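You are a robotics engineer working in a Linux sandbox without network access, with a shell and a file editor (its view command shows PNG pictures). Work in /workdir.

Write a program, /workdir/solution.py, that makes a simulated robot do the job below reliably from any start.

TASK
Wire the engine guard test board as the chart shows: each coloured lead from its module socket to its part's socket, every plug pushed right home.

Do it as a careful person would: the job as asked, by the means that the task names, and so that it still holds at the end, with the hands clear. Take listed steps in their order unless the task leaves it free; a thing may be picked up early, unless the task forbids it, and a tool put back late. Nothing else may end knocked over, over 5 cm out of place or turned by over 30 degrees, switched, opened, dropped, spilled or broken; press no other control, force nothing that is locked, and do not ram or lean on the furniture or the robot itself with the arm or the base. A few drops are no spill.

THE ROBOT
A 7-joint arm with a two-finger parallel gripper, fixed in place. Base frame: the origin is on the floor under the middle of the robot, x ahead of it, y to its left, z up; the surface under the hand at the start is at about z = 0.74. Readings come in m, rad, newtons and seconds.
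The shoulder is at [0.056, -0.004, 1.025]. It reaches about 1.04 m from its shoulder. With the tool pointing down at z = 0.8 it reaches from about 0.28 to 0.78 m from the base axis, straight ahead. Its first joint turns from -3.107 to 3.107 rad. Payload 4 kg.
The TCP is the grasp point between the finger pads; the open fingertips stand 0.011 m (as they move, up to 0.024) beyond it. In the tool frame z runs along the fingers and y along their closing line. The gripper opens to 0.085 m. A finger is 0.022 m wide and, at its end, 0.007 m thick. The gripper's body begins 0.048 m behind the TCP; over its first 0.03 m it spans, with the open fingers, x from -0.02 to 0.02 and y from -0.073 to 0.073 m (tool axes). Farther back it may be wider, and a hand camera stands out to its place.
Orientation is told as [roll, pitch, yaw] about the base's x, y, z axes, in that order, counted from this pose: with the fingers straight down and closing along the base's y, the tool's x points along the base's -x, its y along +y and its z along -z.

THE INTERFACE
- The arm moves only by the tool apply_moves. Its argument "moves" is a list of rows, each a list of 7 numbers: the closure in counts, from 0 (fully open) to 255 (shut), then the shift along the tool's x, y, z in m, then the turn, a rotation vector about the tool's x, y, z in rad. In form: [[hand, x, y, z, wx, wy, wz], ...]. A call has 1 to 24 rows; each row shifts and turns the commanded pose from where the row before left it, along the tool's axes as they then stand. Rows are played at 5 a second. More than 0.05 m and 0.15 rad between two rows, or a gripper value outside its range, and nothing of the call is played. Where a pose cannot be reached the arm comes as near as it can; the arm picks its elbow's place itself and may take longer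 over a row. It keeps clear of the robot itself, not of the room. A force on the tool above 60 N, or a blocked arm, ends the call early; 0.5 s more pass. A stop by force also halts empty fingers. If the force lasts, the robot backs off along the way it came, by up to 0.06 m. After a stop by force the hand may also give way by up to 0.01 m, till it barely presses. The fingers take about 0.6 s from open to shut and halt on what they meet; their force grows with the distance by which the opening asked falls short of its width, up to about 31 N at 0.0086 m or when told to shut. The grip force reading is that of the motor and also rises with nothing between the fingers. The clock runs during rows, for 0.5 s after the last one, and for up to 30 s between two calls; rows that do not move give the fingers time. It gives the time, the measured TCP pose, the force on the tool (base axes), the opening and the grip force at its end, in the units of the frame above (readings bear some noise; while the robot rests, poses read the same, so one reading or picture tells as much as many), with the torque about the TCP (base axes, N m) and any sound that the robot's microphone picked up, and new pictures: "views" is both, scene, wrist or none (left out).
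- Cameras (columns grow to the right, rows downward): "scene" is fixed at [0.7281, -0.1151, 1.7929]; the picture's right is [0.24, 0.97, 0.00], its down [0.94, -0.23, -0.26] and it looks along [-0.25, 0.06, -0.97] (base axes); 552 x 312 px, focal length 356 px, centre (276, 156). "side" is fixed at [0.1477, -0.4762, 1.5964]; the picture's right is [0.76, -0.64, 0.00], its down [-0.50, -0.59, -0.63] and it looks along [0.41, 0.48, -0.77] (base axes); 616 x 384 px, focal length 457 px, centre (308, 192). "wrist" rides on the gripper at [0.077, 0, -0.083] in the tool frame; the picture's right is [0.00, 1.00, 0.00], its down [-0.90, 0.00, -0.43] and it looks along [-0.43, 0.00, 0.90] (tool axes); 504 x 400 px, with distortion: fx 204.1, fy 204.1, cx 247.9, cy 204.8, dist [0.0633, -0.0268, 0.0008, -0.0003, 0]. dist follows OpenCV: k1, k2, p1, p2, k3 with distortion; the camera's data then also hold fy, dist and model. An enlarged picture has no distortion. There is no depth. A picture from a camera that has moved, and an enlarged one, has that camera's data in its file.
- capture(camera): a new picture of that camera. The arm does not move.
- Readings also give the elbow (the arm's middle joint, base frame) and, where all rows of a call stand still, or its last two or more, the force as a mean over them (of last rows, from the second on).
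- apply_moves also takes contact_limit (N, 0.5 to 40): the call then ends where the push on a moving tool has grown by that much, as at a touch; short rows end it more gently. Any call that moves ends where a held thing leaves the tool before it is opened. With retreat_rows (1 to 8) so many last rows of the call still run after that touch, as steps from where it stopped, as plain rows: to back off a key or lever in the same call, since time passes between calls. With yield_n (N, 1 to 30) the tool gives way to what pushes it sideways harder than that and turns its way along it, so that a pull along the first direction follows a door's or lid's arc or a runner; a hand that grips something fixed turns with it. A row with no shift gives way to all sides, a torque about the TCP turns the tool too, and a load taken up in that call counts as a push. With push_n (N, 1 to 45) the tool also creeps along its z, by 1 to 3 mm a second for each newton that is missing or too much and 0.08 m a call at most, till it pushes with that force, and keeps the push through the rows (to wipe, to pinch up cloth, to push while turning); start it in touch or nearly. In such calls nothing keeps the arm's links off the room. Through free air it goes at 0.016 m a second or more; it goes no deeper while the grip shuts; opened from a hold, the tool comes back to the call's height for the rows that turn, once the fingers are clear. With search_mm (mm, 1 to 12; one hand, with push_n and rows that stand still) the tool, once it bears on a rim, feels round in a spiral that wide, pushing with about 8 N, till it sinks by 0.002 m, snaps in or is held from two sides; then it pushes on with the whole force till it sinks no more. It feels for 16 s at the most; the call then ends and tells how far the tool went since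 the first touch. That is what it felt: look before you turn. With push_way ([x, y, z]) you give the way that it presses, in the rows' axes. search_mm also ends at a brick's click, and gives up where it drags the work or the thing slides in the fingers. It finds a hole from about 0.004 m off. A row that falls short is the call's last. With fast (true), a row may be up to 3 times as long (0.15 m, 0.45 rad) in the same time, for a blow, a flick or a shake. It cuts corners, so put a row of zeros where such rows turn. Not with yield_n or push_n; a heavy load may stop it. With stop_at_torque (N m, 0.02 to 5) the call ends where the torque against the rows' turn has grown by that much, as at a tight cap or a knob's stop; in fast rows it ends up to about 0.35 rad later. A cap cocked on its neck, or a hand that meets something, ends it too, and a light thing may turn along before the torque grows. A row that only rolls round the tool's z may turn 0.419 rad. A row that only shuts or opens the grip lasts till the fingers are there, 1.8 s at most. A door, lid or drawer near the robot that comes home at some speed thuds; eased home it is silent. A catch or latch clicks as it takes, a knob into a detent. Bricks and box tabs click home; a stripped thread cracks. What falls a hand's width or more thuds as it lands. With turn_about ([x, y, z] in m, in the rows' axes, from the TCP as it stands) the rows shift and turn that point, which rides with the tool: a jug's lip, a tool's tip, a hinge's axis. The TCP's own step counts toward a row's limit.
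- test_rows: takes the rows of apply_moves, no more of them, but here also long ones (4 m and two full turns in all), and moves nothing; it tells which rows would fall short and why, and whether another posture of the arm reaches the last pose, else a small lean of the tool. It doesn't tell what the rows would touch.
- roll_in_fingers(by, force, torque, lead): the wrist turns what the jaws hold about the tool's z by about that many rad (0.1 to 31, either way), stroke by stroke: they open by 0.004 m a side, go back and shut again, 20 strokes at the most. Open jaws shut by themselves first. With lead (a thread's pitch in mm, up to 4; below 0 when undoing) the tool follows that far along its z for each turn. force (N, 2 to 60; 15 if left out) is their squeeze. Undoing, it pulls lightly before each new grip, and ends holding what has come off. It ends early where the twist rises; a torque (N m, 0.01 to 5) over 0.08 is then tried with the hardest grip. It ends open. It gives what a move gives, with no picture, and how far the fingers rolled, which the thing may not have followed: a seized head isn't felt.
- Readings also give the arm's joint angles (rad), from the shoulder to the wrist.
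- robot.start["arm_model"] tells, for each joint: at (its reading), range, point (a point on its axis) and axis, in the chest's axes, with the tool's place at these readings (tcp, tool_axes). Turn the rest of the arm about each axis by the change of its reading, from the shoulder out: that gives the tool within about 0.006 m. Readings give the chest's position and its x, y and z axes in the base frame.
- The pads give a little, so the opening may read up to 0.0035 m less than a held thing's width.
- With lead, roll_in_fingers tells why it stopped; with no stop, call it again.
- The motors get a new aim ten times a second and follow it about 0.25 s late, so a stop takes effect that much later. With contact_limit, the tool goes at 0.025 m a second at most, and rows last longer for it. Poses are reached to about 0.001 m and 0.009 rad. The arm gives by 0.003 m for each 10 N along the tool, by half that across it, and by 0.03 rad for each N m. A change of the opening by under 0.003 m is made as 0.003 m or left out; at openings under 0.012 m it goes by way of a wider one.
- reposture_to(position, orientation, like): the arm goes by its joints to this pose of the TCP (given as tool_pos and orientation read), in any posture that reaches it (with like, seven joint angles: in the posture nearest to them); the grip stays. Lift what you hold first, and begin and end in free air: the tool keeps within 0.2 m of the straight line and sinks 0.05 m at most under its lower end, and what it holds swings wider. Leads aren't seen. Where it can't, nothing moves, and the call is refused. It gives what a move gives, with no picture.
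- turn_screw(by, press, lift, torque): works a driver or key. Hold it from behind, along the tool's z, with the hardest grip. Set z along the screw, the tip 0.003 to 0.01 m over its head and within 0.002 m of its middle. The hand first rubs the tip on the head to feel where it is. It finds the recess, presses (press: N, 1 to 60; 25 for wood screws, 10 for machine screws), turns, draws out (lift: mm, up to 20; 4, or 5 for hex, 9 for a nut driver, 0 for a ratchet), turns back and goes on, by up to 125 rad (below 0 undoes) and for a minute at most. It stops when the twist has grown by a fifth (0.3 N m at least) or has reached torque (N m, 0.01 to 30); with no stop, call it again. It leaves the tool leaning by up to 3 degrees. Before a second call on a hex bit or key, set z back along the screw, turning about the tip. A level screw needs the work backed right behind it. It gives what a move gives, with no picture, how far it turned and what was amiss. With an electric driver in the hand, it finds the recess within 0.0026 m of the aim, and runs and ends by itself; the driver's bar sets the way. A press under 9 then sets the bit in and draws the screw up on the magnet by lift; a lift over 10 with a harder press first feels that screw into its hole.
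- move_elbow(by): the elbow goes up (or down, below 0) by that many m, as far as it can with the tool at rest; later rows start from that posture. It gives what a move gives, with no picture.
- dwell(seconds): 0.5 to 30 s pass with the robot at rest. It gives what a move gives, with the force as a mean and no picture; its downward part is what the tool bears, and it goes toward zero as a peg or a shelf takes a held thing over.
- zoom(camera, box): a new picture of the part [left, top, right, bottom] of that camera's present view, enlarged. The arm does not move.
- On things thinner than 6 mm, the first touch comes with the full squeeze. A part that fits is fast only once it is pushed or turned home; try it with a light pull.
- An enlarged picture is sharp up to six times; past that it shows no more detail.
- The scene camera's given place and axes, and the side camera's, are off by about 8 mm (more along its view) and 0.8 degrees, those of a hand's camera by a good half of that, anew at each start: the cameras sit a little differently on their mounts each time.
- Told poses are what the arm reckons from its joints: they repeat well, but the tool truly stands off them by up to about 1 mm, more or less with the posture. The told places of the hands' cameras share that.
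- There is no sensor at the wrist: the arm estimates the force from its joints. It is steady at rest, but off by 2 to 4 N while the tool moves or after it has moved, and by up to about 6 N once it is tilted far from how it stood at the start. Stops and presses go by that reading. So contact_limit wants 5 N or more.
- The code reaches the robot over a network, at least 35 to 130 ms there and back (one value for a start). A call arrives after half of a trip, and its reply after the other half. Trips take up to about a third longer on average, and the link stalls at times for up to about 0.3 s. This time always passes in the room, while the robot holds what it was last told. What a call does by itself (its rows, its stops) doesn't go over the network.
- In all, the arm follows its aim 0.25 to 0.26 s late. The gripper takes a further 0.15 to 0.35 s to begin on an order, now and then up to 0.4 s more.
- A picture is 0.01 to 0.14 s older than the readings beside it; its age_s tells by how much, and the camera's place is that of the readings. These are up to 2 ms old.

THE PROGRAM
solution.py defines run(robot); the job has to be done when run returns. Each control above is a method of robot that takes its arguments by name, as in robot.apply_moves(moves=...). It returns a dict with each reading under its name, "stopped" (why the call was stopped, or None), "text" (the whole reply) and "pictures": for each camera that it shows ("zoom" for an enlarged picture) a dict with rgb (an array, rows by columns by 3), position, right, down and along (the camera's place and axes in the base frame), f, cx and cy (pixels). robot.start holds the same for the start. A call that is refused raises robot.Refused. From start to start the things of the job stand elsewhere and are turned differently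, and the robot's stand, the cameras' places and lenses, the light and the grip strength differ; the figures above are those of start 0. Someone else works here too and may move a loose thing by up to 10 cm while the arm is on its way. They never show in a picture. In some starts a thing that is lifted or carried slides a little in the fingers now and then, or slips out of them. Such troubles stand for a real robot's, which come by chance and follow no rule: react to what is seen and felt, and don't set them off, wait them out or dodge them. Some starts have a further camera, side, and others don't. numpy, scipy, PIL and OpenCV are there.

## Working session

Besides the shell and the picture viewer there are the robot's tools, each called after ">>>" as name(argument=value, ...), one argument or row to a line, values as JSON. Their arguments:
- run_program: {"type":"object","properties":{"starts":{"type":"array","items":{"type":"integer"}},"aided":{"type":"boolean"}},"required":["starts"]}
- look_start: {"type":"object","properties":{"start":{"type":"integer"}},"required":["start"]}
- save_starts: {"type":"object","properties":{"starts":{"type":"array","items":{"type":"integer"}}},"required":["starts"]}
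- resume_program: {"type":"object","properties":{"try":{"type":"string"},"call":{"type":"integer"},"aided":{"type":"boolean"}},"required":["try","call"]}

Start 0 reads:
clock: 0.0
tool_pos: [0.4139, 0.0671, 1.0862]
orientation: [0.0, -0.002, -0.002]
force: [0.0, 0.0, 0.0]
wrist_torque: [0.0, 0.0, 0.0]
gripper_width: 0.0852
finger_force: 0.0
joint angles: [-0.803, 0.4, -1.41, 1.578, 0.394, 1.501, 2.519]
elbow: [0.162, -0.1209, 1.415]
chest position: [0.0001, -0.0001, 1.0247]
chest axes: [[1.0, 0.0004, 0.0], [-0.0004, 1.0, 0.0], [0.0, 0.0, 1.0]]
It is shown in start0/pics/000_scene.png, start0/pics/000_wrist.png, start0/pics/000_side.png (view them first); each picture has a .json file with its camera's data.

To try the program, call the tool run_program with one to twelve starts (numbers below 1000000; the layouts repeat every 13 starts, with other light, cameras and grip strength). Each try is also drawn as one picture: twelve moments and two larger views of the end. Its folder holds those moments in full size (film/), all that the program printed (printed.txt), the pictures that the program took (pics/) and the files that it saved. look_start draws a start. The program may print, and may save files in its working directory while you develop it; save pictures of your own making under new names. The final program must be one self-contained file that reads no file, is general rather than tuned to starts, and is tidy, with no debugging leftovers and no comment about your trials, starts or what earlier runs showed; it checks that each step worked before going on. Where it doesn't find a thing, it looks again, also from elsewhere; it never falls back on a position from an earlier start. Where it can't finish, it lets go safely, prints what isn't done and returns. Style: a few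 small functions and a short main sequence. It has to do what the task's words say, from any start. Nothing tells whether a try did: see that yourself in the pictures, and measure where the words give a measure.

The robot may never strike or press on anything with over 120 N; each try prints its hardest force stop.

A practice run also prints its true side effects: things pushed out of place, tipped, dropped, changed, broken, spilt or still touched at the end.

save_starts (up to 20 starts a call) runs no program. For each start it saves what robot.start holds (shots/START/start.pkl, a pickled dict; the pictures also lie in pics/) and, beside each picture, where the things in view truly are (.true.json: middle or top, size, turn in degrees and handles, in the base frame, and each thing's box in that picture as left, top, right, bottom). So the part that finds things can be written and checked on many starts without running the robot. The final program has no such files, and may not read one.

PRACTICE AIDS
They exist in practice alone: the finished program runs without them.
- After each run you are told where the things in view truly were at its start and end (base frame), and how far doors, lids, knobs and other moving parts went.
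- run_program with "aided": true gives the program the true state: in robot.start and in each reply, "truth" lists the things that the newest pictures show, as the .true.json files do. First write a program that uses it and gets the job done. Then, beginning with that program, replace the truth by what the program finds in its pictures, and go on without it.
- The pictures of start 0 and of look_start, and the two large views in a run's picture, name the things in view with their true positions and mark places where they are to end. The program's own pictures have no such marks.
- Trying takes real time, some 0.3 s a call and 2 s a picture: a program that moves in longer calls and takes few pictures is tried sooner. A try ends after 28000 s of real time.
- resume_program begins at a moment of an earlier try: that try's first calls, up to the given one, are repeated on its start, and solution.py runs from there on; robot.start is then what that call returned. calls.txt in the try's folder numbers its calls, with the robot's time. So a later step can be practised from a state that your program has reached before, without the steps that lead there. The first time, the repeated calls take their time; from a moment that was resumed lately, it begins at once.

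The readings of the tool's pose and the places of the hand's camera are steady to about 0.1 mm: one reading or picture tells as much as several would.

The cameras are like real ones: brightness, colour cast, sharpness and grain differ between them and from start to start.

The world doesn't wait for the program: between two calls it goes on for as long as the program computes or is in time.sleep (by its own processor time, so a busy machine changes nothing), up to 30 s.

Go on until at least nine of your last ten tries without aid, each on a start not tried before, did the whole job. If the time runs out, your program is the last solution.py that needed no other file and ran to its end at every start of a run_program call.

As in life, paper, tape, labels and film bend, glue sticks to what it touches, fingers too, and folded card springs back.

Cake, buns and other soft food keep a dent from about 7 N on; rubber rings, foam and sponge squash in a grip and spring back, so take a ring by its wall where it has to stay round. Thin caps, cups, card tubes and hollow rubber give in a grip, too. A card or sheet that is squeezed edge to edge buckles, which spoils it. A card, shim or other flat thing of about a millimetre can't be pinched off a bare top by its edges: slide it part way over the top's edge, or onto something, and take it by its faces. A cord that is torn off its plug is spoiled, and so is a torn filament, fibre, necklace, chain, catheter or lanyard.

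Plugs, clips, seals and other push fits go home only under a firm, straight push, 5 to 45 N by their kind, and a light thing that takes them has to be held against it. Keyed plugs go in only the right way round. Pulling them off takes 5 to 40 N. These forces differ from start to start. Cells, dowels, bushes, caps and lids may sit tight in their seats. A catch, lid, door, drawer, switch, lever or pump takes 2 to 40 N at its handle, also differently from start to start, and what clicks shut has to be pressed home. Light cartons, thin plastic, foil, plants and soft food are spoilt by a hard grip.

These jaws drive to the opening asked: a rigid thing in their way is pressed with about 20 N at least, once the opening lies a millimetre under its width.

```bash
cd /workdir; ls -laR . | head -50; cat start0/pics/*.json
```

```text
.:
total 16
drwxr-xr-x  4 agent agent 4096 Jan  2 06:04 .
drwxr-xr-x 22 root  root  4096 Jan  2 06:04 ..
drwxr-xr-x  2 agent agent 4096 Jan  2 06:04 pics
drwxr-xr-x  3 agent agent 4096 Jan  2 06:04 start0

./pics:
total 8
drwxr-xr-x 2 agent agent 4096 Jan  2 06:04 .
drwxr-xr-x 4 agent agent 4096 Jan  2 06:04 ..

./start0:
total 12
drwxr-xr-x 3 agent agent 4096 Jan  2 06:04 .
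drwxr-xr-x 4 agent agent 4096 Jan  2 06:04 ..
drwxr-xr-x 2 agent agent 4096 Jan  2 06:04 pics

./start0/pics:
total 900
drwxr-xr-x 2 agent agent   4096 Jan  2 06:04 .
drwxr-xr-x 3 agent agent   4096 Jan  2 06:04 ..
-rw-r--r-- 1 agent agent    196 Jan  1  1970 000_scene.json
-rw-r--r-- 1 agent agent 265050 Jan  1  1970 000_scene.png
-rw-r--r-- 1 agent agent    198 Jan  1  1970 000_side.json
-rw-r--r-- 1 agent agent 353816 Jan  1  1970 000_side.png
-rw-r--r-- 1 agent agent    276 Jan  1  1970 000_wrist.json
-rw-r--r-- 1 agent agent 278000 Jan  1  1970 000_wrist.png
{"position": [0.7281, -0.1151, 1.7929], "right": [0.2375, 0.9714, 0.0], "down": [0.9379, -0.2293, -0.2603], "along": [-0.2528, 0.0618, -0.9655], "f": 356.2, "cx": 276.0, "cy": 156.0, "age_s": 0.1}{"position": [0.1477, -0.4762, 1.5964], "right": [0.7645, -0.6446, 0.0], "down": [-0.4988, -0.5916, -0.6334], "along": [0.4083, 0.4843, -0.7738], "f": 457.2, "cx": 308.0, "cy": 192.0, "age_s": 0.08}{"position": [0.3373, 0.0667, 1.1693], "right": [-0.0001, 1.0, -0.0008], "down": [0.9022, 0.0005, 0.4313], "along": [0.4313, -0.0007, -0.9022], "f": 204.1, "cx": 247.9, "cy": 204.8, "fy": 204.1, "dist": [0.0633, -0.0268, 0.0008, -0.0003, 0], "model": "radial", "age_s": 0.041}
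```

View /workdir/start0/pics/000_scene.png

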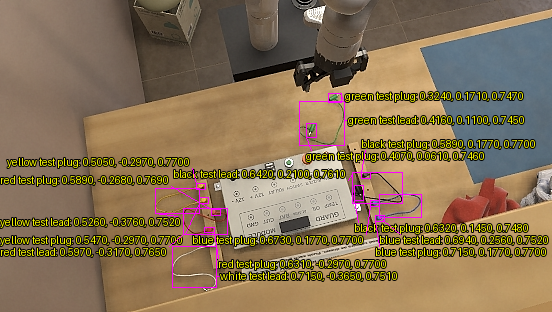

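View /workdir/start0/pics/000_wrist.png

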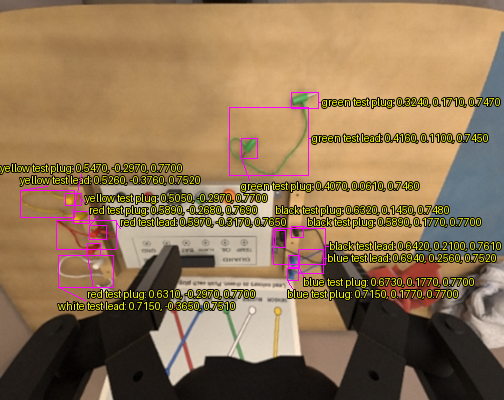

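View /workdir/start0/pics/000_side.png

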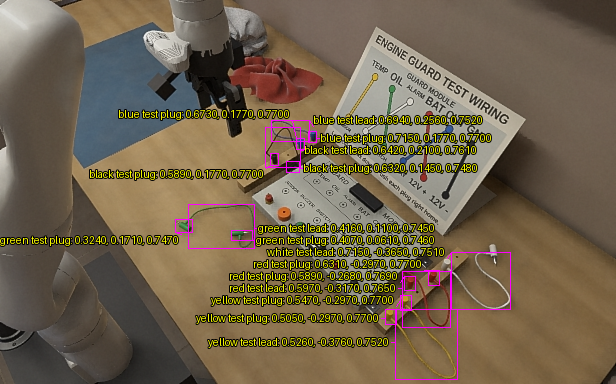

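>>> save_starts(
  starts=[0,1,2,3,4,5,6,7,8,9,10,11,12],
)

```text
shots/0: start.pkl, pics/000_scene.true.json, pics/000_wrist.true.json, pics/000_side.true.json
shots/1: start.pkl, pics/000_scene.true.json, pics/000_wrist.true.json, pics/000_side.true.json
shots/2: start.pkl, pics/000_scene.true.json, pics/000_wrist.true.json, pics/000_side.true.json
shots/3: start.pkl, pics/000_scene.true.json, pics/000_wrist.true.json, pics/000_side.true.json
shots/4: start.pkl, pics/000_scene.true.json, pics/000_wrist.true.json, pics/000_side.true.json
shots/5: start.pkl, pics/000_scene.true.json, pics/000_wrist.true.json, pics/000_side.true.json
shots/6: start.pkl, pics/000_scene.true.json, pics/000_wrist.true.json, pics/000_side.true.json
shots/7: start.pkl, pics/000_scene.true.json, pics/000_wrist.true.json, pics/000_side.true.json
shots/8: start.pkl, pics/000_scene.true.json, pics/000_wrist.true.json, pics/000_side.true.json
shots/9: start.pkl, pics/000_scene.true.json, pics/000_wrist.true.json, pics/000_side.true.json
shots/10: start.pkl, pics/000_scene.true.json, pics/000_wrist.true.json, pics/000_side.true.json
shots/11: start.pkl, pics/000_scene.true.json, pics/000_wrist.true.json, pics/000_side.true.json
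shots/12: start.pkl, pics/000_scene.true.json, pics/000_wrist.true.json, pics/000_side.true.json
```

```bash
cd /workdir; nproc; free -g; python3 -c "import numpy, scipy, cv2, PIL; print(numpy.__version__, scipy.__version__, cv2.__version__, PIL.__version__)"; python3 --version; pip list 2>/dev/null | head -50
```

```text
2
               total        used        free      shared  buff/cache   available
Mem:               3           0           3           0           0           3
Swap:              0           0           0
2.3.5 1.16.1 4.12.0 12.3.0
Python 3.13.15
```

```bash
cd /workdir; ls shots/0 shots/0/pics; cat shots/0/pics/000_scene.true.json; echo; python3 -c "
import pickle
s=pickle.load(open('shots/0/start.pkl','rb'))
for k,v in s.items():
    if k=='pictures':
        for c,p in v.items(): print(c,{a:(b if a!='rgb' else b.shape) for a,b in p.items()})
    else: print(k,v)
"
```

```text
shots/0:
pics
start.pkl

shots/0/pics:
000_scene.json
000_scene.png
000_scene.true.json
000_side.json
000_side.png
000_side.true.json
000_wrist.json
000_wrist.png
000_wrist.true.json
{"time_s": 0.0, "things": [{"name": "green test lead", "centre": [0.416, 0.11, 0.745], "corners": [[0.336, 0.171, 0.748], [0.396, 0.03, 0.745], [0.459, 0.094, 0.742], [0.395, 0.173, 0.742]], "top_z": 0.75, "box": [299, 101, 344, 145]}, {"name": "green test plug", "centre": [0.324, 0.171, 0.747], "size": [0.024, 0.014, 0.046], "yaw": 17.0, "tilt": 90, "foot_top_z": [0.739, 0.755], "box": [328, 93, 341, 102]}, {"name": "green test plug", "centre": [0.407, 0.061, 0.746], "size": [0.024, 0.014, 0.046], "yaw": -127.0, "tilt": 90, "foot_top_z": [0.737, 0.755], "box": [306, 123, 316, 137]}, {"name": "black test lead", "centre": [0.642, 0.21, 0.761], "corners": [[0.589, 0.189, 0.773], [0.631, 0.129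, 0.753], [0.686, 0.252, 0.769], [0.651, 0.256, 0.748]], "top_z": 0.775, "box": [352, 172, 402, 203]}, {"name": "black test plug", "centre": [0.589, 0.177, 0.77], "size": [0.024, 0.014, 0.046], "yaw": 90.0, "tilt": 0, "foot_top_z": [0.747, 0.793], "box": [361, 172, 370, 178]}, {"name": "black test plug", "centre": [0.632, 0.145, 0.748], "size": [0.024, 0.014, 0.046], "yaw": -84.0, "tilt": 90, "foot_top_z": [0.739, 0.756], "box": [354, 185, 363, 200]}, {"name": "blue test lead", "centre": [0.694, 0.256, 0.752], "corners": [[0.682, 0.312, 0.742], [0.673, 0.189, 0.773], [0.715, 0.189, 0.773], [0.705, 0.312, 0.742]], "top_z": 0.774, "box": [379, 194, 421, 217]}, {"name": "blue test plug", "centre": [0.673, 0.177, 0.77], "size": [0.024, 0.014, 0.046], "yaw": 90.0, "tilt": 0, "foot_top_z": [0.747, 0.793], "box": [370, 200, 379, 206]}, {"name": "blue test plug", "centre": [0.715, 0.177, 0.77], "size": [0.024, 0.014, 0.046], "yaw": 90.0, "tilt": 0, "foot_top_z": [0.747, 0.793], "box": [375, 215, 384, 221]}, {"name": "yellow test lead", "centre": [0.526, -0.376, 0.752], "corners": [[0.505, -0.309, 0.773], [0.516, -0.437, 0.742], [0.533, -0.438, 0.742], [0.547, -0.309, 0.773]], "top_z": 0.774, "box": [155, 188, 199, 213]}, {"name": "yellow test plug", "centre": [0.505, -0.297, 0.77], "size": [0.024, 0.014, 0.046], "yaw": -90.0, "tilt": 0, "foot_top_z": [0.747, 0.793], "box": [196, 183, 205, 189]}, {"name": "yellow test plug", "centre": [0.547, -0.297, 0.77], "size": [0.024, 0.014, 0.046], "yaw": -90.0, "tilt": 0, "foot_top_z": [0.747, 0.793], "box": [199, 197, 208, 203]}, {"name": "red test lead", "centre": [0.597, -0.317, 0.765], "corners": [[0.561, -0.351, 0.771], [0.602, -0.364, 0.742], [0.612, -0.25, 0.76], [0.598, -0.243, 0.769]], "top_z": 0.782, "box": [183, 208, 227, 234]},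 {"name": "red test plug", "centre": [0.589, -0.268, 0.769], "size": [0.024, 0.014, 0.046], "yaw": 75.0, "tilt": 5, "foot_top_z": [0.745, 0.794], "box": [211, 209, 220, 215]}, {"name": "red test plug", "centre": [0.631, -0.297, 0.77], "size": [0.024, 0.014, 0.046], "yaw": -90.0, "tilt": 0, "foot_top_z": [0.747, 0.793], "box": [204, 227, 214, 232]}, {"name": "white test lead", "centre": [0.715, -0.365, 0.751], "corners": [[0.673, -0.309, 0.773], [0.688, -0.409, 0.744], [0.722, -0.418, 0.757], [0.779, -0.315, 0.743]], "top_z": 0.774, "box": [172, 246, 216, 287]}]}
stopped None
text clock: 0.0
tool_pos: [0.4139, 0.0671, 1.0862]
orientation: [0.0, -0.002, -0.002]
force: [0.0, 0.0, 0.0]
wrist_torque: [0.0, 0.0, 0.0]
gripper_width: 0.0852
finger_force: 0.0
joint angles: [-0.803, 0.4, -1.41, 1.578, 0.394, 1.501, 2.519]
elbow: [0.162, -0.1209, 1.415]
chest position: [0.0001, -0.0001, 1.0247]
chest axes: [[1.0, 0.0004, 0.0], [-0.0004, 1.0, 0.0], [0.0, 0.0, 1.0]]
clock 0.0
tool_pos [0.4139, 0.0671, 1.0862]
orientation [0.0, -0.002, -0.002]
force [0.0, 0.0, 0.0]
wrist_torque [0.0, 0.0, 0.0]
gripper_width 0.0852
finger_force 0.0
joint angles [-0.803, 0.4, -1.41, 1.578, 0.394, 1.501, 2.519]
elbow [0.162, -0.1209, 1.415]
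chest position [0.0001, -0.0001, 1.0247]
chest axes [[1.0, 0.0004, 0.0], [-0.0004, 1.0, 0.0], [0.0, 0.0, 1.0]]
scene {'position': array([ 0.7281, -0.1151,  1.7929]), 'right': array([0.2375, 0.9714, 0.    ]), 'down': array([ 0.9379, -0.2293, -0.2603]), 'along': array([-0.2528,  0.0618, -0.9655]), 'f': 356.2, 'cx': 276.0, 'cy': 156.0, 'age_s': 0.1, 'rgb': (312, 552, 3)}
wrist {'position': array([0.3373, 0.0667, 1.1693]), 'right': array([-1.e-04,  1.e+00, -8.e-04]), 'down': array([9.022e-01, 5.000e-04, 4.313e-01]), 'along': array([ 4.313e-01, -7.000e-04, -9.022e-01]), 'f': 204.1, 'cx': 247.9, 'cy': 204.8, 'fy': 204.1, 'dist': array([ 0.0633, -0.0268,  0.0008, -0.0003,  0.    ]), 'model': 'radial', 'age_s': 0.041, 'rgb': (400, 504, 3)}
side {'position': array([ 0.1477, -0.4762,  1.5964]), 'right': array([ 0.7645, -0.6446,  0.    ]), 'down': array([-0.4988, -0.5916, -0.6334]), 'along': array([ 0.4083,  0.4843, -0.7738]), 'f': 457.2, 'cx': 308.0, 'cy': 192.0, 'age_s': 0.08, 'rgb': (384, 616, 3)}
arm_model {'at': [-0.80372, 0.39933, -1.4097, 1.57743, 0.39497, 1.50063, 2.51921], 'range': [[-3.05433, 3.05433], [-2.19911, 2.19911], [-3.05433, 3.05433], [0.03491, 2.53073], [-3.05433, 3.05433], [-2.04204, 2.04204], [-3.05433, 3.05433]], 'point': [[0.06, 0.0, -0.1284], [0.0561, -0.0037, 0.0], [0.1083, -0.067, 0.1938], [0.1618, -0.121, 0.3901], [0.3276, 0.0048, 0.3783], [0.4135, 0.0665, 0.371], [0.4136, 0.0667, 0.2036]], 'axis': [[0.0, 0.0, 1.0], [0.7199, 0.694, 0.0], [-0.2698, 0.2799, -0.9213], [-0.5157, 0.7661, 0.3837], [-0.8114, -0.5805, 0.0685], [-0.5819, 0.8133, -0.0002], [-0.0014, -0.0008, 1.0]], 'slides': [False, False, False, False, False, False, False], 'tcp': [0.4138, 0.0668, 0.0615], 'tool_axes': [[-1.0, 0.0013, -0.0014], [0.0013, 1.0, 0.0008], [0.0014, 0.0008, -1.0]]}
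```

```bash
cd /workdir; mkdir -p my; cat > mont.py <<'E'
import pickle,sys,numpy as np,cv2
from PIL import Image
def mont(ims,cols):
    h=max(i.shape[0] for i in ims);w=max(i.shape[1] for i in ims)
    rows=(len(ims)+cols-1)//cols
    M=np.zeros((rows*h,cols*w,3),np.uint8)
    for k,i in enumerate(ims):
        M[k//cols*h:k//cols*h+i.shape[0],k%cols*w:k%cols*w+i.shape[1]]=i
    return M
if __name__=='__main__':
  for c in ['scene','side','wrist']:
    ims=[]
    for s in range(13):
        st=pickle.load(open(f'shots/{s}/start.pkl','rb'))
        if c in st['pictures']:
            im=st['pictures'][c]['rgb'].copy()
            cv2.putText(im,str(s),(5,20),0,.7,(255,255,0),2)
            ims.append(im)
    Image.fromarray(mont(ims,3)).save(f'my/m_{c}.png')
E
python3 mont.py
```

```text
(no output)
```

View /workdir/my/m_scene.png

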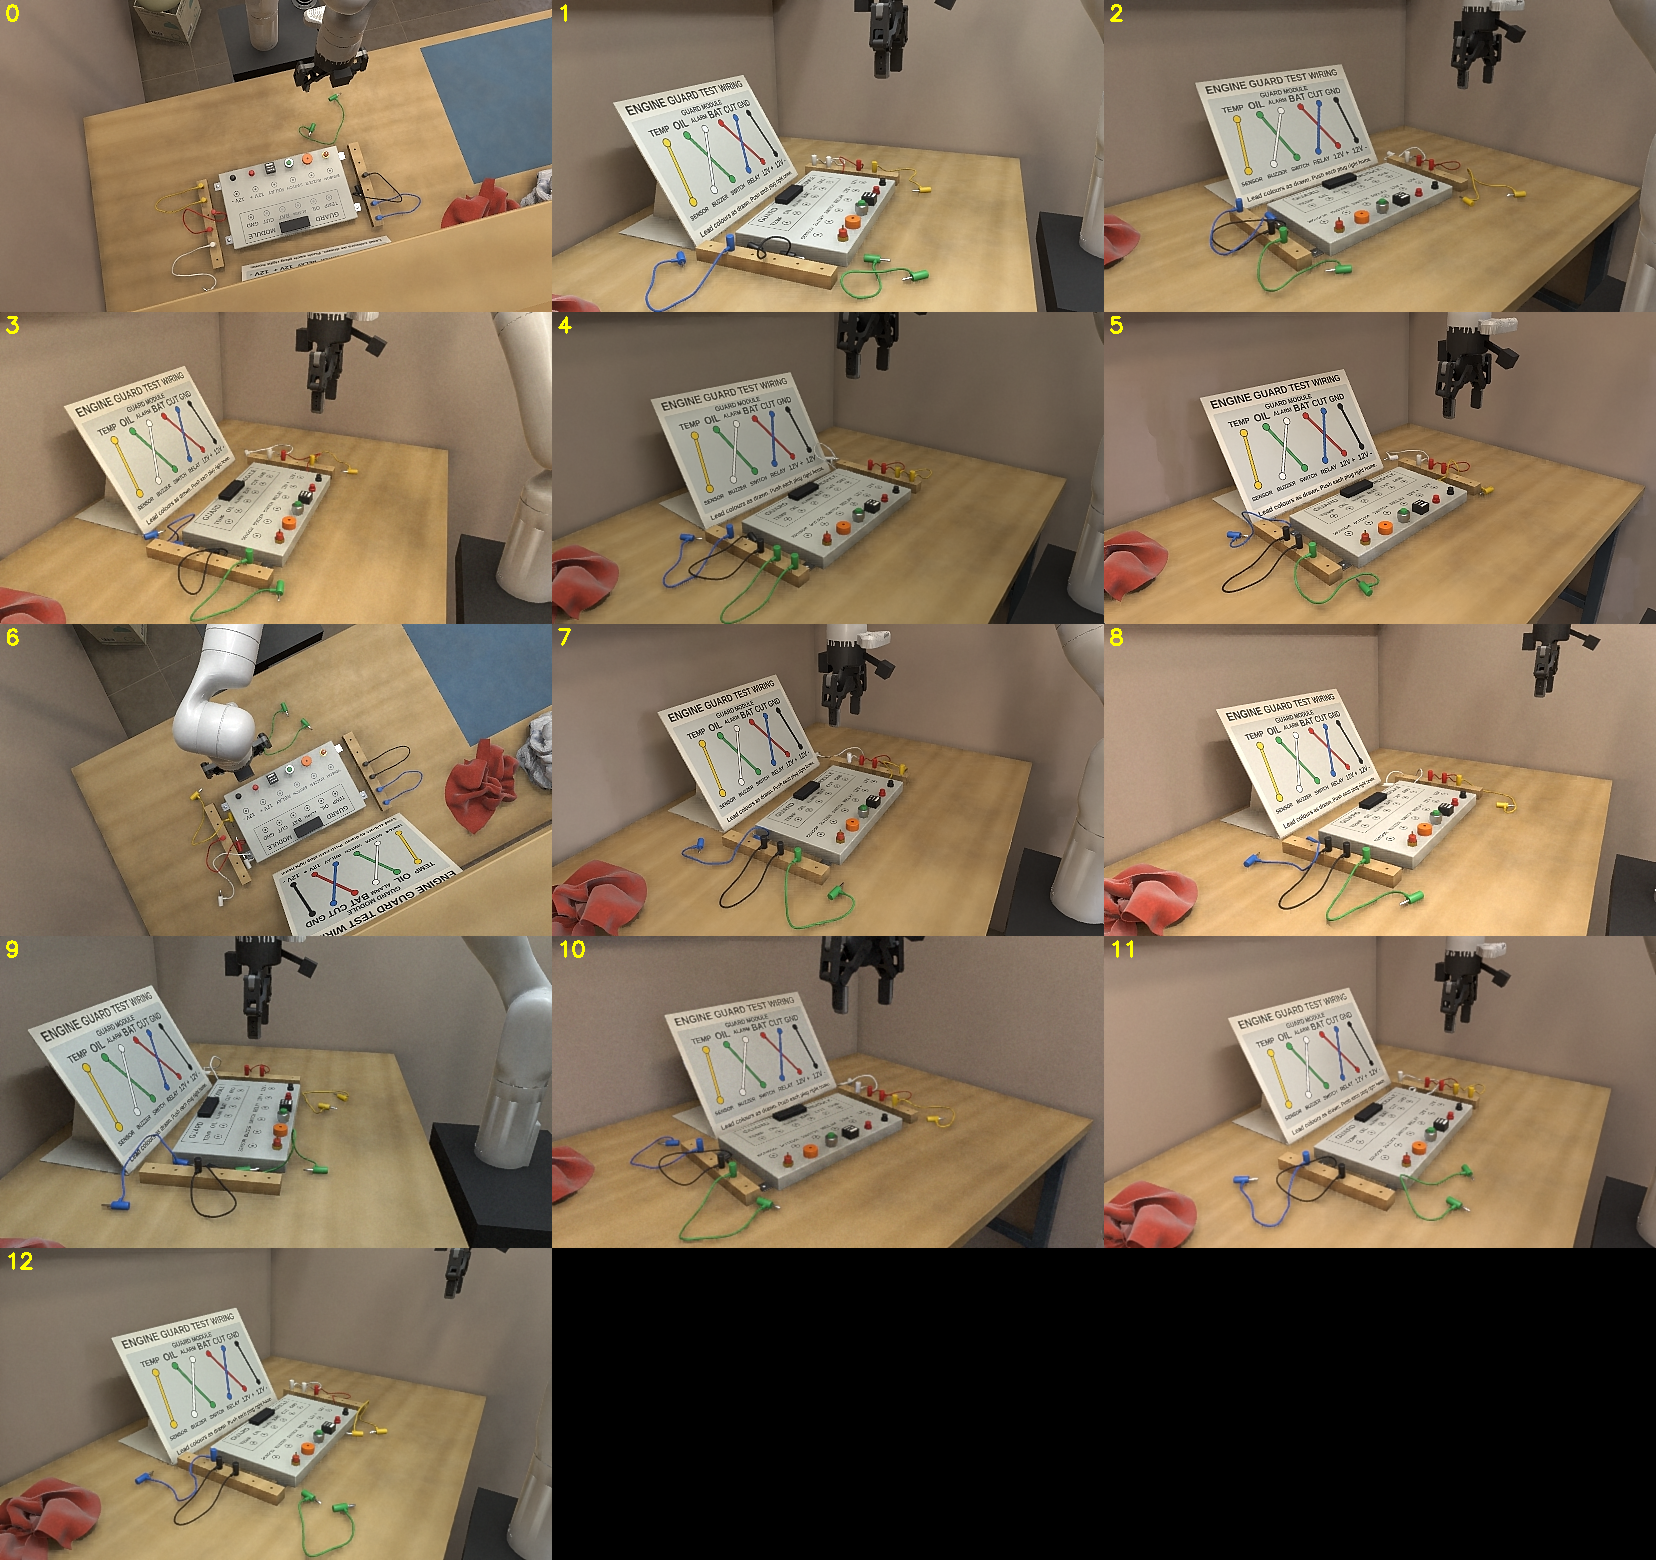

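View /workdir/my/m_side.png

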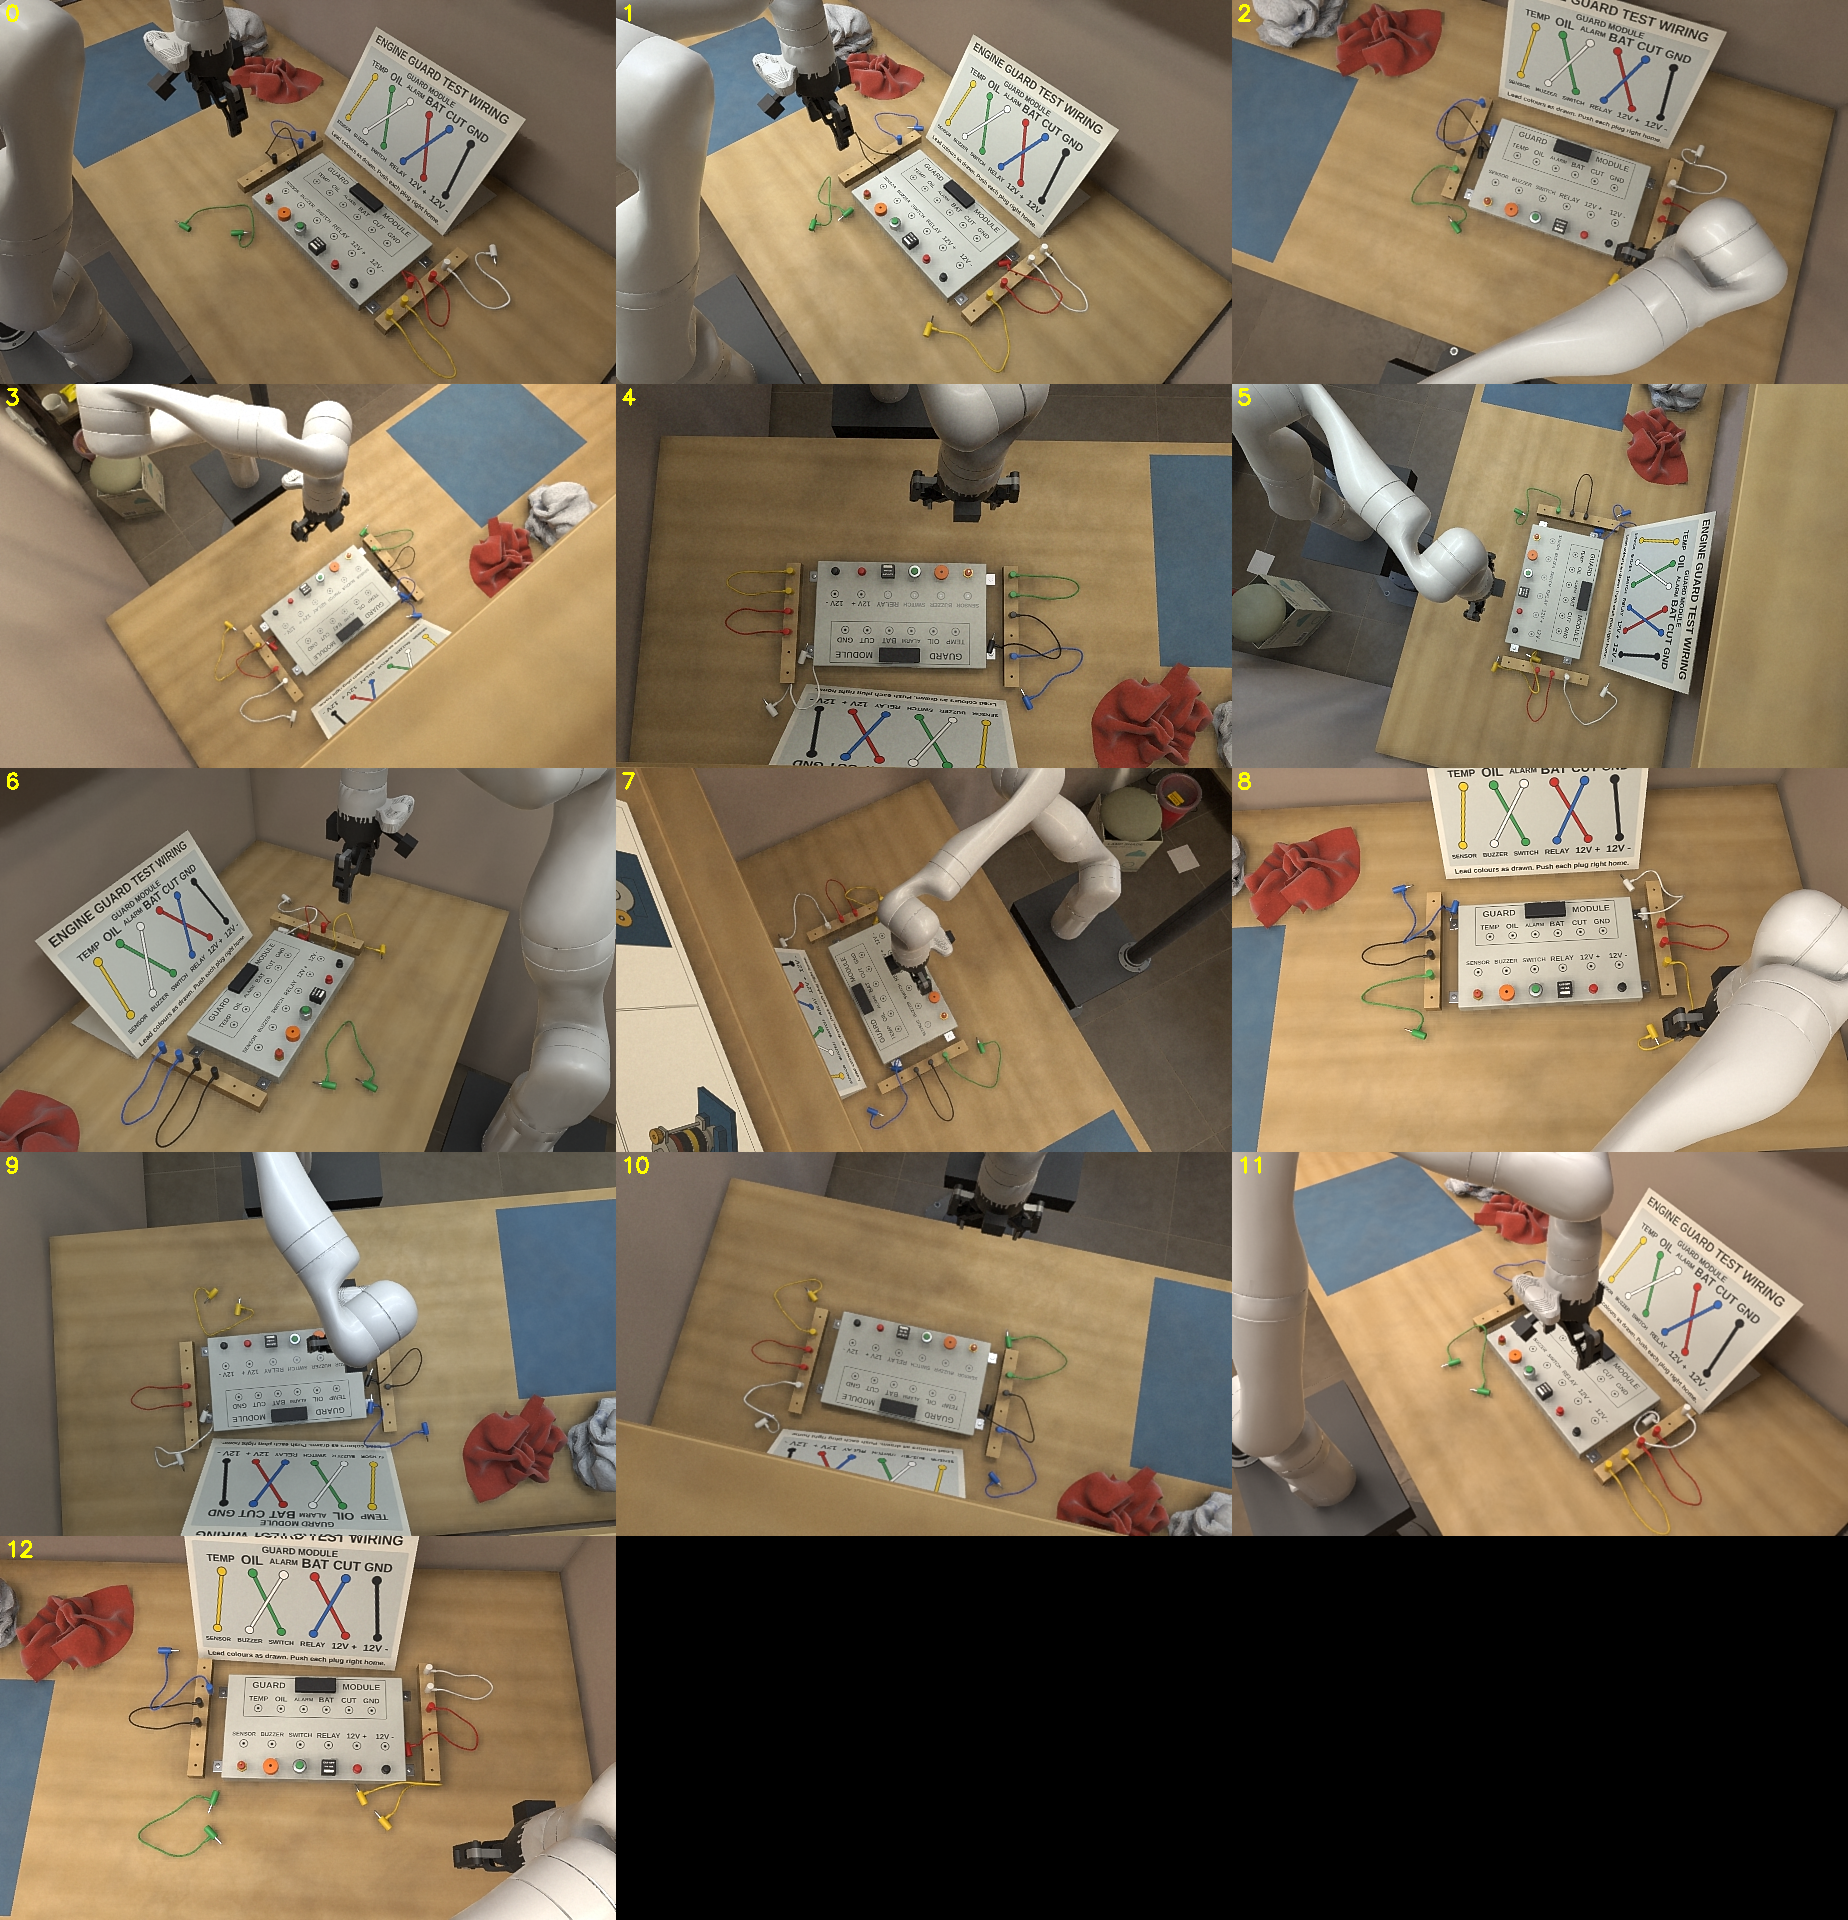

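View /workdir/my/m_wrist.png

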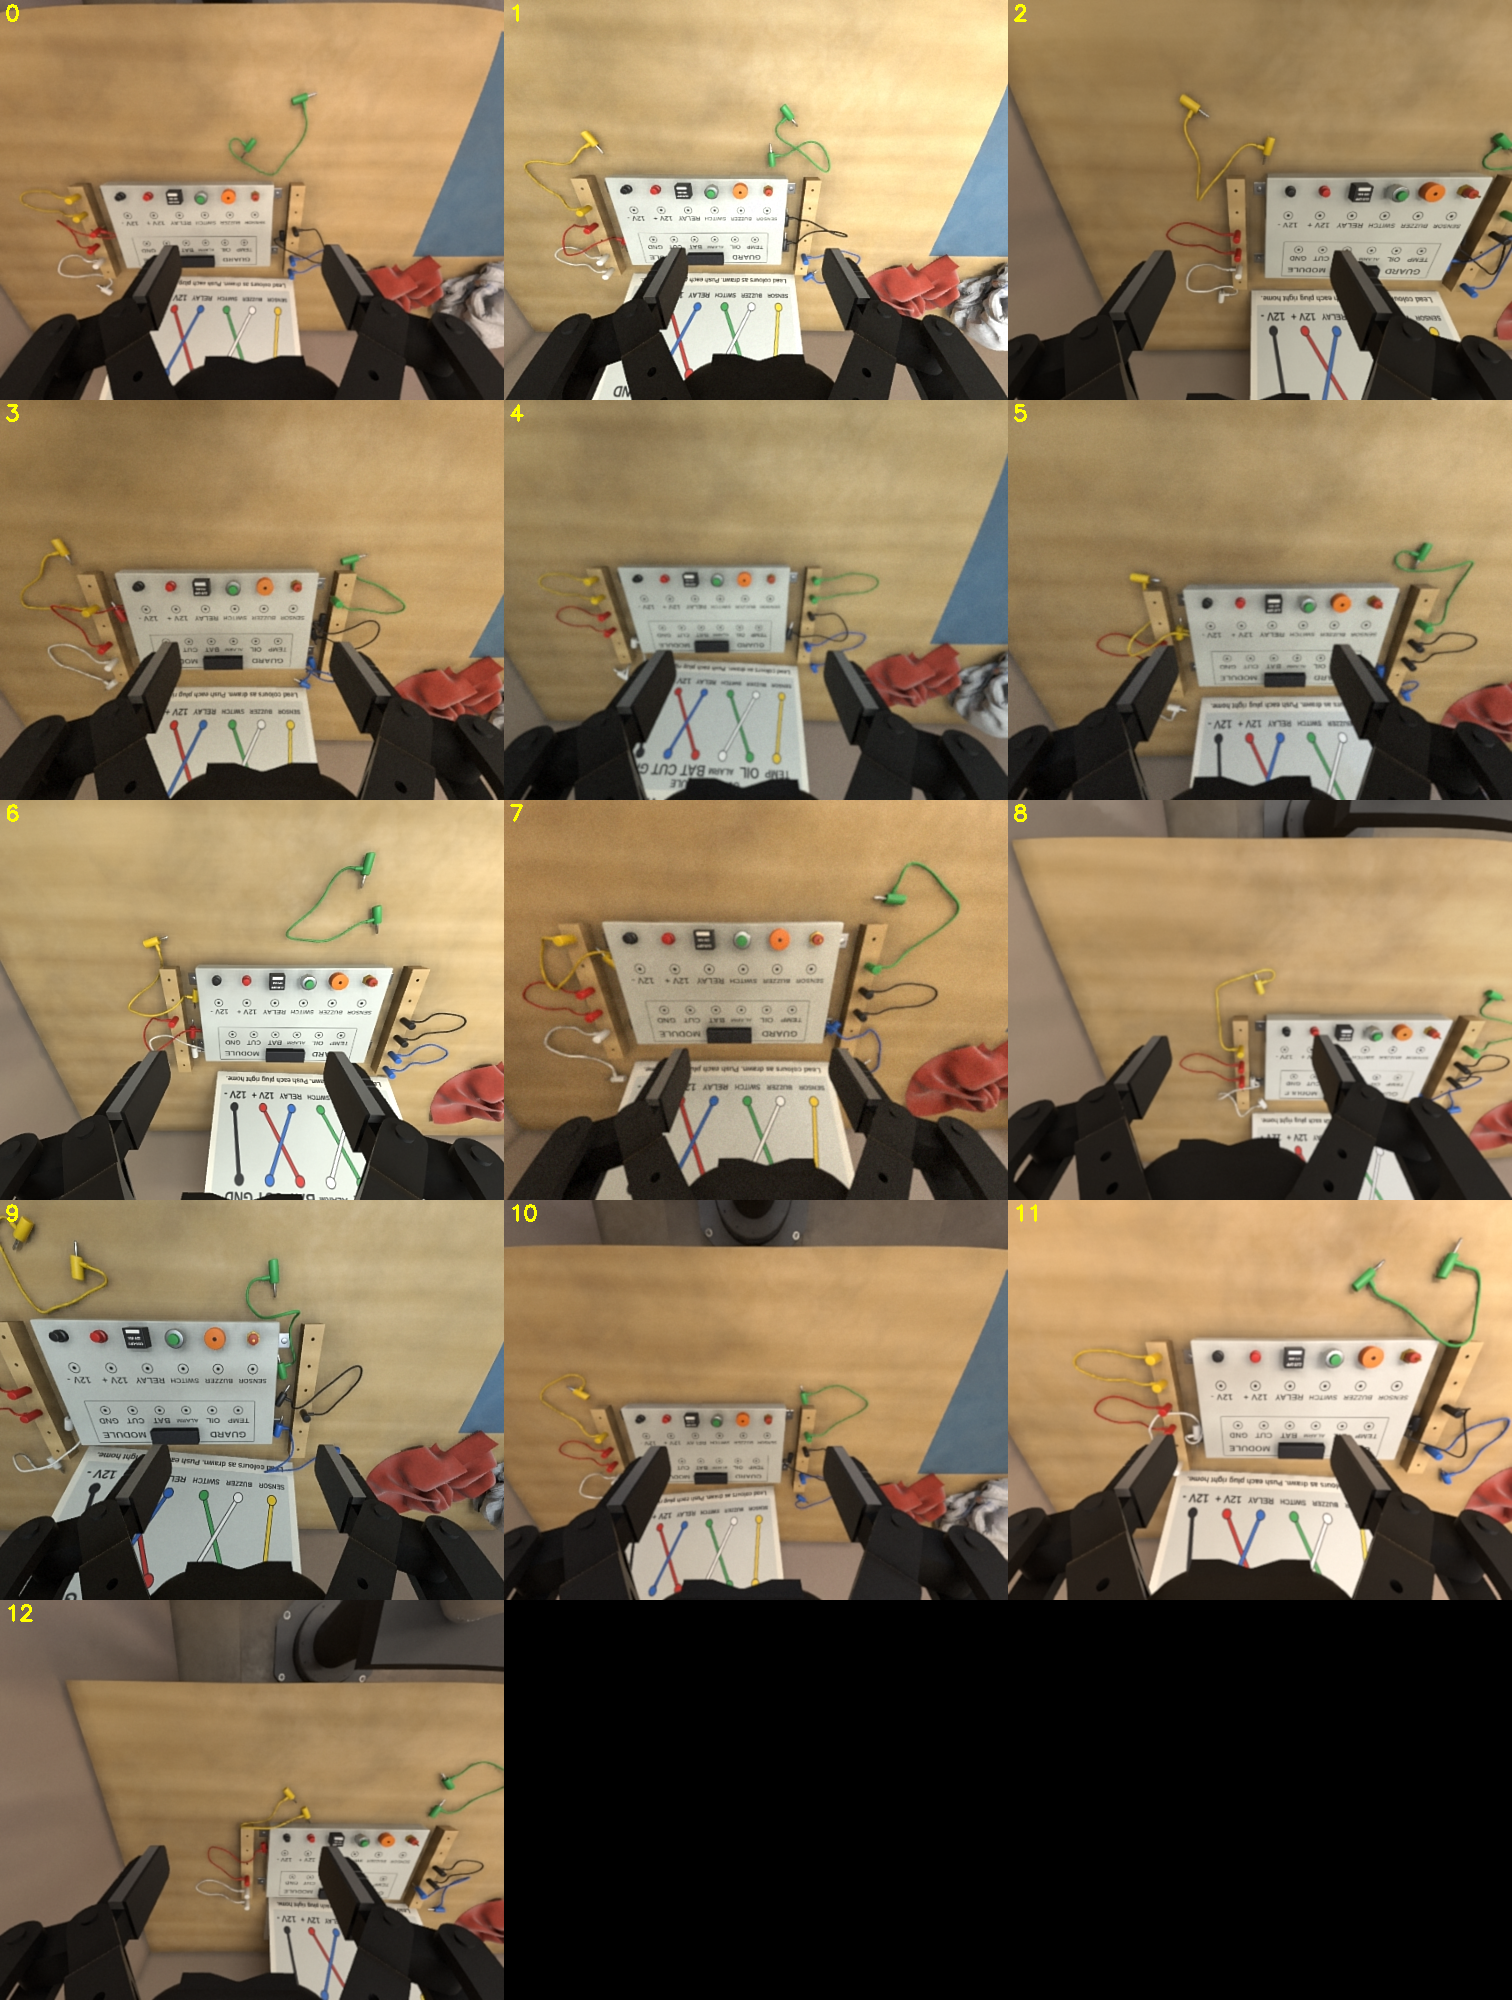

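```bash
cd /workdir; cat > truth.py <<'E'
import json,glob,pickle
def truth(s):
    T=[]
    for f in sorted(glob.glob(f'shots/{s}/pics/*.true.json')):
        for t in json.load(open(f))['things']:
            if not any(u['name']==t['name'] and u['centre']==t['centre'] for u in T): T.append(t)
    return T
if __name__=='__main__':
  names=set()
  for s in range(13):
    st=pickle.load(open(f'shots/{s}/start.pkl','rb'))
    print('== start',s,st['tool_pos'],st['orientation'],st['chest position'], {c:(round(p['f']),p['rgb'].shape[:2]) for c,p in st['pictures'].items()})
    o=[]
    for t in sorted(truth(s),key=lambda t:t['name']):
        names.add(t['name'])
        if 'plug' in t['name']: o.append(f"{t['name'][:3]} {int(t['centre'][0]*1000)},{int(t['centre'][1]*1000)},{int(t['centre'][2]*1000)} y{int(t['yaw'])} t{t['tilt']}")
    print(' | '.join(o))
  print(names)
E
python3 truth.py
```

```text
== start 0 [0.4139, 0.0671, 1.0862] [0.0, -0.002, -0.002] [0.0001, -0.0001, 1.0247] {'scene': (356, (312, 552)), 'wrist': (204, (400, 504)), 'side': (457, (384, 616))}
bla 589,177,770 y90 t0 | bla 632,145,748 y-84 t90 | blu 673,177,770 y90 t0 | blu 715,177,770 y90 t0 | gre 324,171,747 y17 t90 | gre 407,61,746 y-127 t90 | red 589,-268,769 y75 t5 | red 631,-297,770 y-90 t0 | yel 505,-297,770 y-90 t0 | yel 547,-297,770 y-90 t0
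== start 1 [0.4352, 0.1487, 1.0677] [0.0, 0.0, -0.002] [-0.0, -0.0, 1.0248] {'scene': (429, (312, 552)), 'wrist': (204, (400, 504)), 'side': (424, (384, 616))}
bla 579,232,746 y90 t90 | bla 645,233,747 y87 t78 | blu 673,277,770 y90 t0 | blu 756,309,747 y46 t90 | gre 371,213,746 y-48 t90 | gre 436,191,747 y98 t90 | red 589,-197,770 y-90 t0 | red 645,-161,747 y-119 t90 | yel 422,-157,747 y-59 t90 | yel 547,-197,770 y-90 t0
== start 2 [0.5017, -0.2084, 1.0159] [0.0, 0.0, 0.0] [0.0, 0.0, 1.0248] {'scene': (429, (312, 552)), 'wrist': (204, (400, 504)), 'side': (460, (384, 616))}
bla 639,227,770 y90 t0 | bla 670,189,748 y-75 t90 | blu 709,184,752 y93 t79 | blu 765,227,770 y90 t0 | gre 487,186,746 y-35 t90 | gre 597,227,770 y90 t0 | red 639,-247,770 y-90 t0 | red 681,-247,770 y-90 t0 | yel 432,-301,747 y-34 t90 | yel 491,-194,746 y-106 t90
== start 3 [0.4504, -0.001, 1.0383] [0.0, 0.0, 0.002] [0.0001, -0.0, 1.0248] {'scene': (409, (312, 552)), 'wrist': (204, (400, 504)), 'side': (343, (384, 616))}
bla 597,142,747 y-94 t90 | bla 630,140,750 y105 t86 | blu 710,138,746 y-71 t90 | blu 759,126,746 y146 t90 | gre 466,188,746 y17 t90 | gre 535,159,770 y57 t0 | red 564,-264,746 y107 t90 | red 631,-297,770 y-90 t3 | yel 451,-334,747 y-73 t90 | yel 547,-297,770 y-91 t4
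== start 4 [0.4471, 0.1428, 1.108] [0.0, -0.002, -0.002] [-0.0002, 0.0, 1.0248] {'scene': (428, (312, 552)), 'wrist': (204, (400, 504)), 'side': (492, (384, 616))}
bla 589,277,770 y90 t0 | bla 648,238,748 y73 t77 | blu 673,278,770 y90 t2 | blu 759,309,747 y116 t90 | gre 505,277,770 y90 t0 | gre 547,277,770 y90 t0 | red 589,-197,770 y-90 t0 | red 631,-197,770 y-90 t0 | yel 505,-197,770 y-90 t0 | yel 547,-197,770 y-90 t0
== start 5 [0.5304, -0.119, 1.0103] [0.0, -0.002, 0.0] [0.0, -0.0, 1.0248] {'scene': (425, (312, 552)), 'wrist': (204, (400, 504)), 'side': (348, (384, 616))}
bla 689,177,770 y90 t0 | bla 731,177,770 y90 t0 | blu 790,144,747 y-86 t90 | blu 842,223,746 y123 t90 | gre 534,147,746 y-104 t90 | gre 647,177,770 y90 t0 | red 689,-297,770 y-90 t0 | red 731,-297,770 y-90 t0 | yel 574,-307,747 y-9 t90 | yel 670,-261,746 y78 t90
== start 6 [0.4544, -0.1885, 1.0621] [0.001, 0.0, 0.0] [-0.0001, 0.0, 1.0248] {'scene': (368, (312, 552)), 'wrist': (204, (400, 504)), 'side': (485, (384, 616))}
bla 589,127,770 y90 t0 | bla 631,127,770 y90 t0 | blu 673,127,770 y90 t0 | blu 715,127,770 y90 t0 | gre 331,-11,746 y-94 t90 | gre 404,26,747 y-74 t90 | red 589,-347,770 y-90 t0 | red 626,-311,746 y81 t90 | yel 441,-358,747 y17 t90 | yel 552,-307,747 y-102 t90
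== start 7 [0.5432, -0.0123, 1.0126] [0.0, 0.0, 0.0] [-0.0002, 0.0001, 1.0248] {'scene': (392, (312, 552)), 'wrist': (204, (400, 504)), 'side': (505, (384, 616))}
bla 589,177,770 y90 t0 | bla 631,177,770 y90 t0 | blu 679,135,750 y-124 t90 | blu 775,222,746 y42 t90 | gre 445,189,748 y174 t90 | gre 547,177,770 y90 t0 | red 589,-297,770 y-87 t0 | red 631,-297,770 y-90 t0 | yel 505,-297,770 y-93 t0 | yel 535,-258,749 y130 t91
== start 8 [0.3551, -0.2707, 1.0316] [-0.002, 0.0, 0.002] [-0.0001, 0.0002, 1.0249] {'scene': (408, (312, 552)), 'wrist': (204, (400, 504)), 'side': (516, (384, 616))}
bla 589,177,770 y90 t0 | bla 631,177,770 y90 t1 | blu 700,139,746 y74 t90 | blu 755,241,747 y-165 t90 | gre 445,205,746 y-23 t90 | gre 547,177,770 y90 t0 | red 589,-297,770 y-90 t0 | red 631,-297,770 y-90 t0 | yel 408,-251,746 y108 t90 | yel 547,-297,770 y-90 t0
== start 9 [0.5389, 0.0693, 1.0094] [0.0, 0.0, 0.002] [0.0, -0.0002, 1.0246] {'scene': (429, (312, 552)), 'wrist': (204, (400, 504)), 'side': (444, (384, 616))}
bla 608,142,747 y64 t90 | bla 631,177,770 y90 t0 | blu 669,139,752 y79 t90 | blu 748,254,747 y-85 t90 | gre 426,105,746 y-83 t90 | gre 549,134,746 y108 t90 | red 589,-297,770 y-90 t0 | red 631,-297,770 y-90 t0 | yel 373,-232,746 y-136 t90 | yel 408,-157,748 y75 t90
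== start 10 [0.4527, -0.0093, 1.0931] [-0.005, 0.0, 0.004] [-0.0002, 0.0001, 1.0248] {'scene': (427, (312, 552)), 'wrist': (204, (400, 504)), 'side': (442, (384, 616))}
bla 689,127,770 y90 t0 | bla 743,88,747 y-95 t90 | blu 773,127,770 y89 t1 | blu 891,141,746 y-38 t90 | gre 553,114,747 y109 t90 | gre 647,127,770 y90 t0 | red 689,-347,770 y-90 t0 | red 731,-347,770 y-90 t0 | yel 547,-382,746 y142 t90 | yel 647,-347,770 y-90 t0
== start 11 [0.5029, -0.1429, 1.0013] [0.0, 0.0, 0.0] [0.0001, 0.0001, 1.0248] {'scene': (428, (312, 552)), 'wrist': (204, (400, 504)), 'side': (446, (384, 616))}
bla 589,177,770 y90 t0 | bla 641,145,747 y-90 t90 | blu 673,178,770 y90 t4 | blu 755,257,747 y124 t90 | gre 381,117,747 y77 t90 | gre 402,14,747 y44 t90 | red 589,-297,770 y-90 t0 | red 631,-297,770 y-91 t1 | yel 505,-297,770 y-90 t0 | yel 547,-297,770 y-90 t0
== start 12 [0.3071, -0.3421, 1.0939] [0.0, 0.0, 0.002] [0.0001, -0.0, 1.0248] {'scene': (391, (312, 552)), 'wrist': (204, (400, 504)), 'side': (522, (384, 616))}
bla 589,127,770 y90 t0 | bla 631,127,770 y90 t0 | blu 665,107,770 y24 t2 | blu 757,205,747 y-180 t90 | gre 368,83,747 y136 t90 | gre 437,92,747 y74 t90 | red 561,-303,748 y-79 t90 | red 631,-347,770 y-90 t0 | yel 412,-247,747 y-50 t90 | yel 460,-206,746 y-64 t90
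{'red test lead', 'black test lead', 'red test plug', 'green test plug', 'blue test lead', 'black test plug', 'white test lead', 'yellow test plug', 'blue test plug', 'yellow test lead', 'green test lead'}
```

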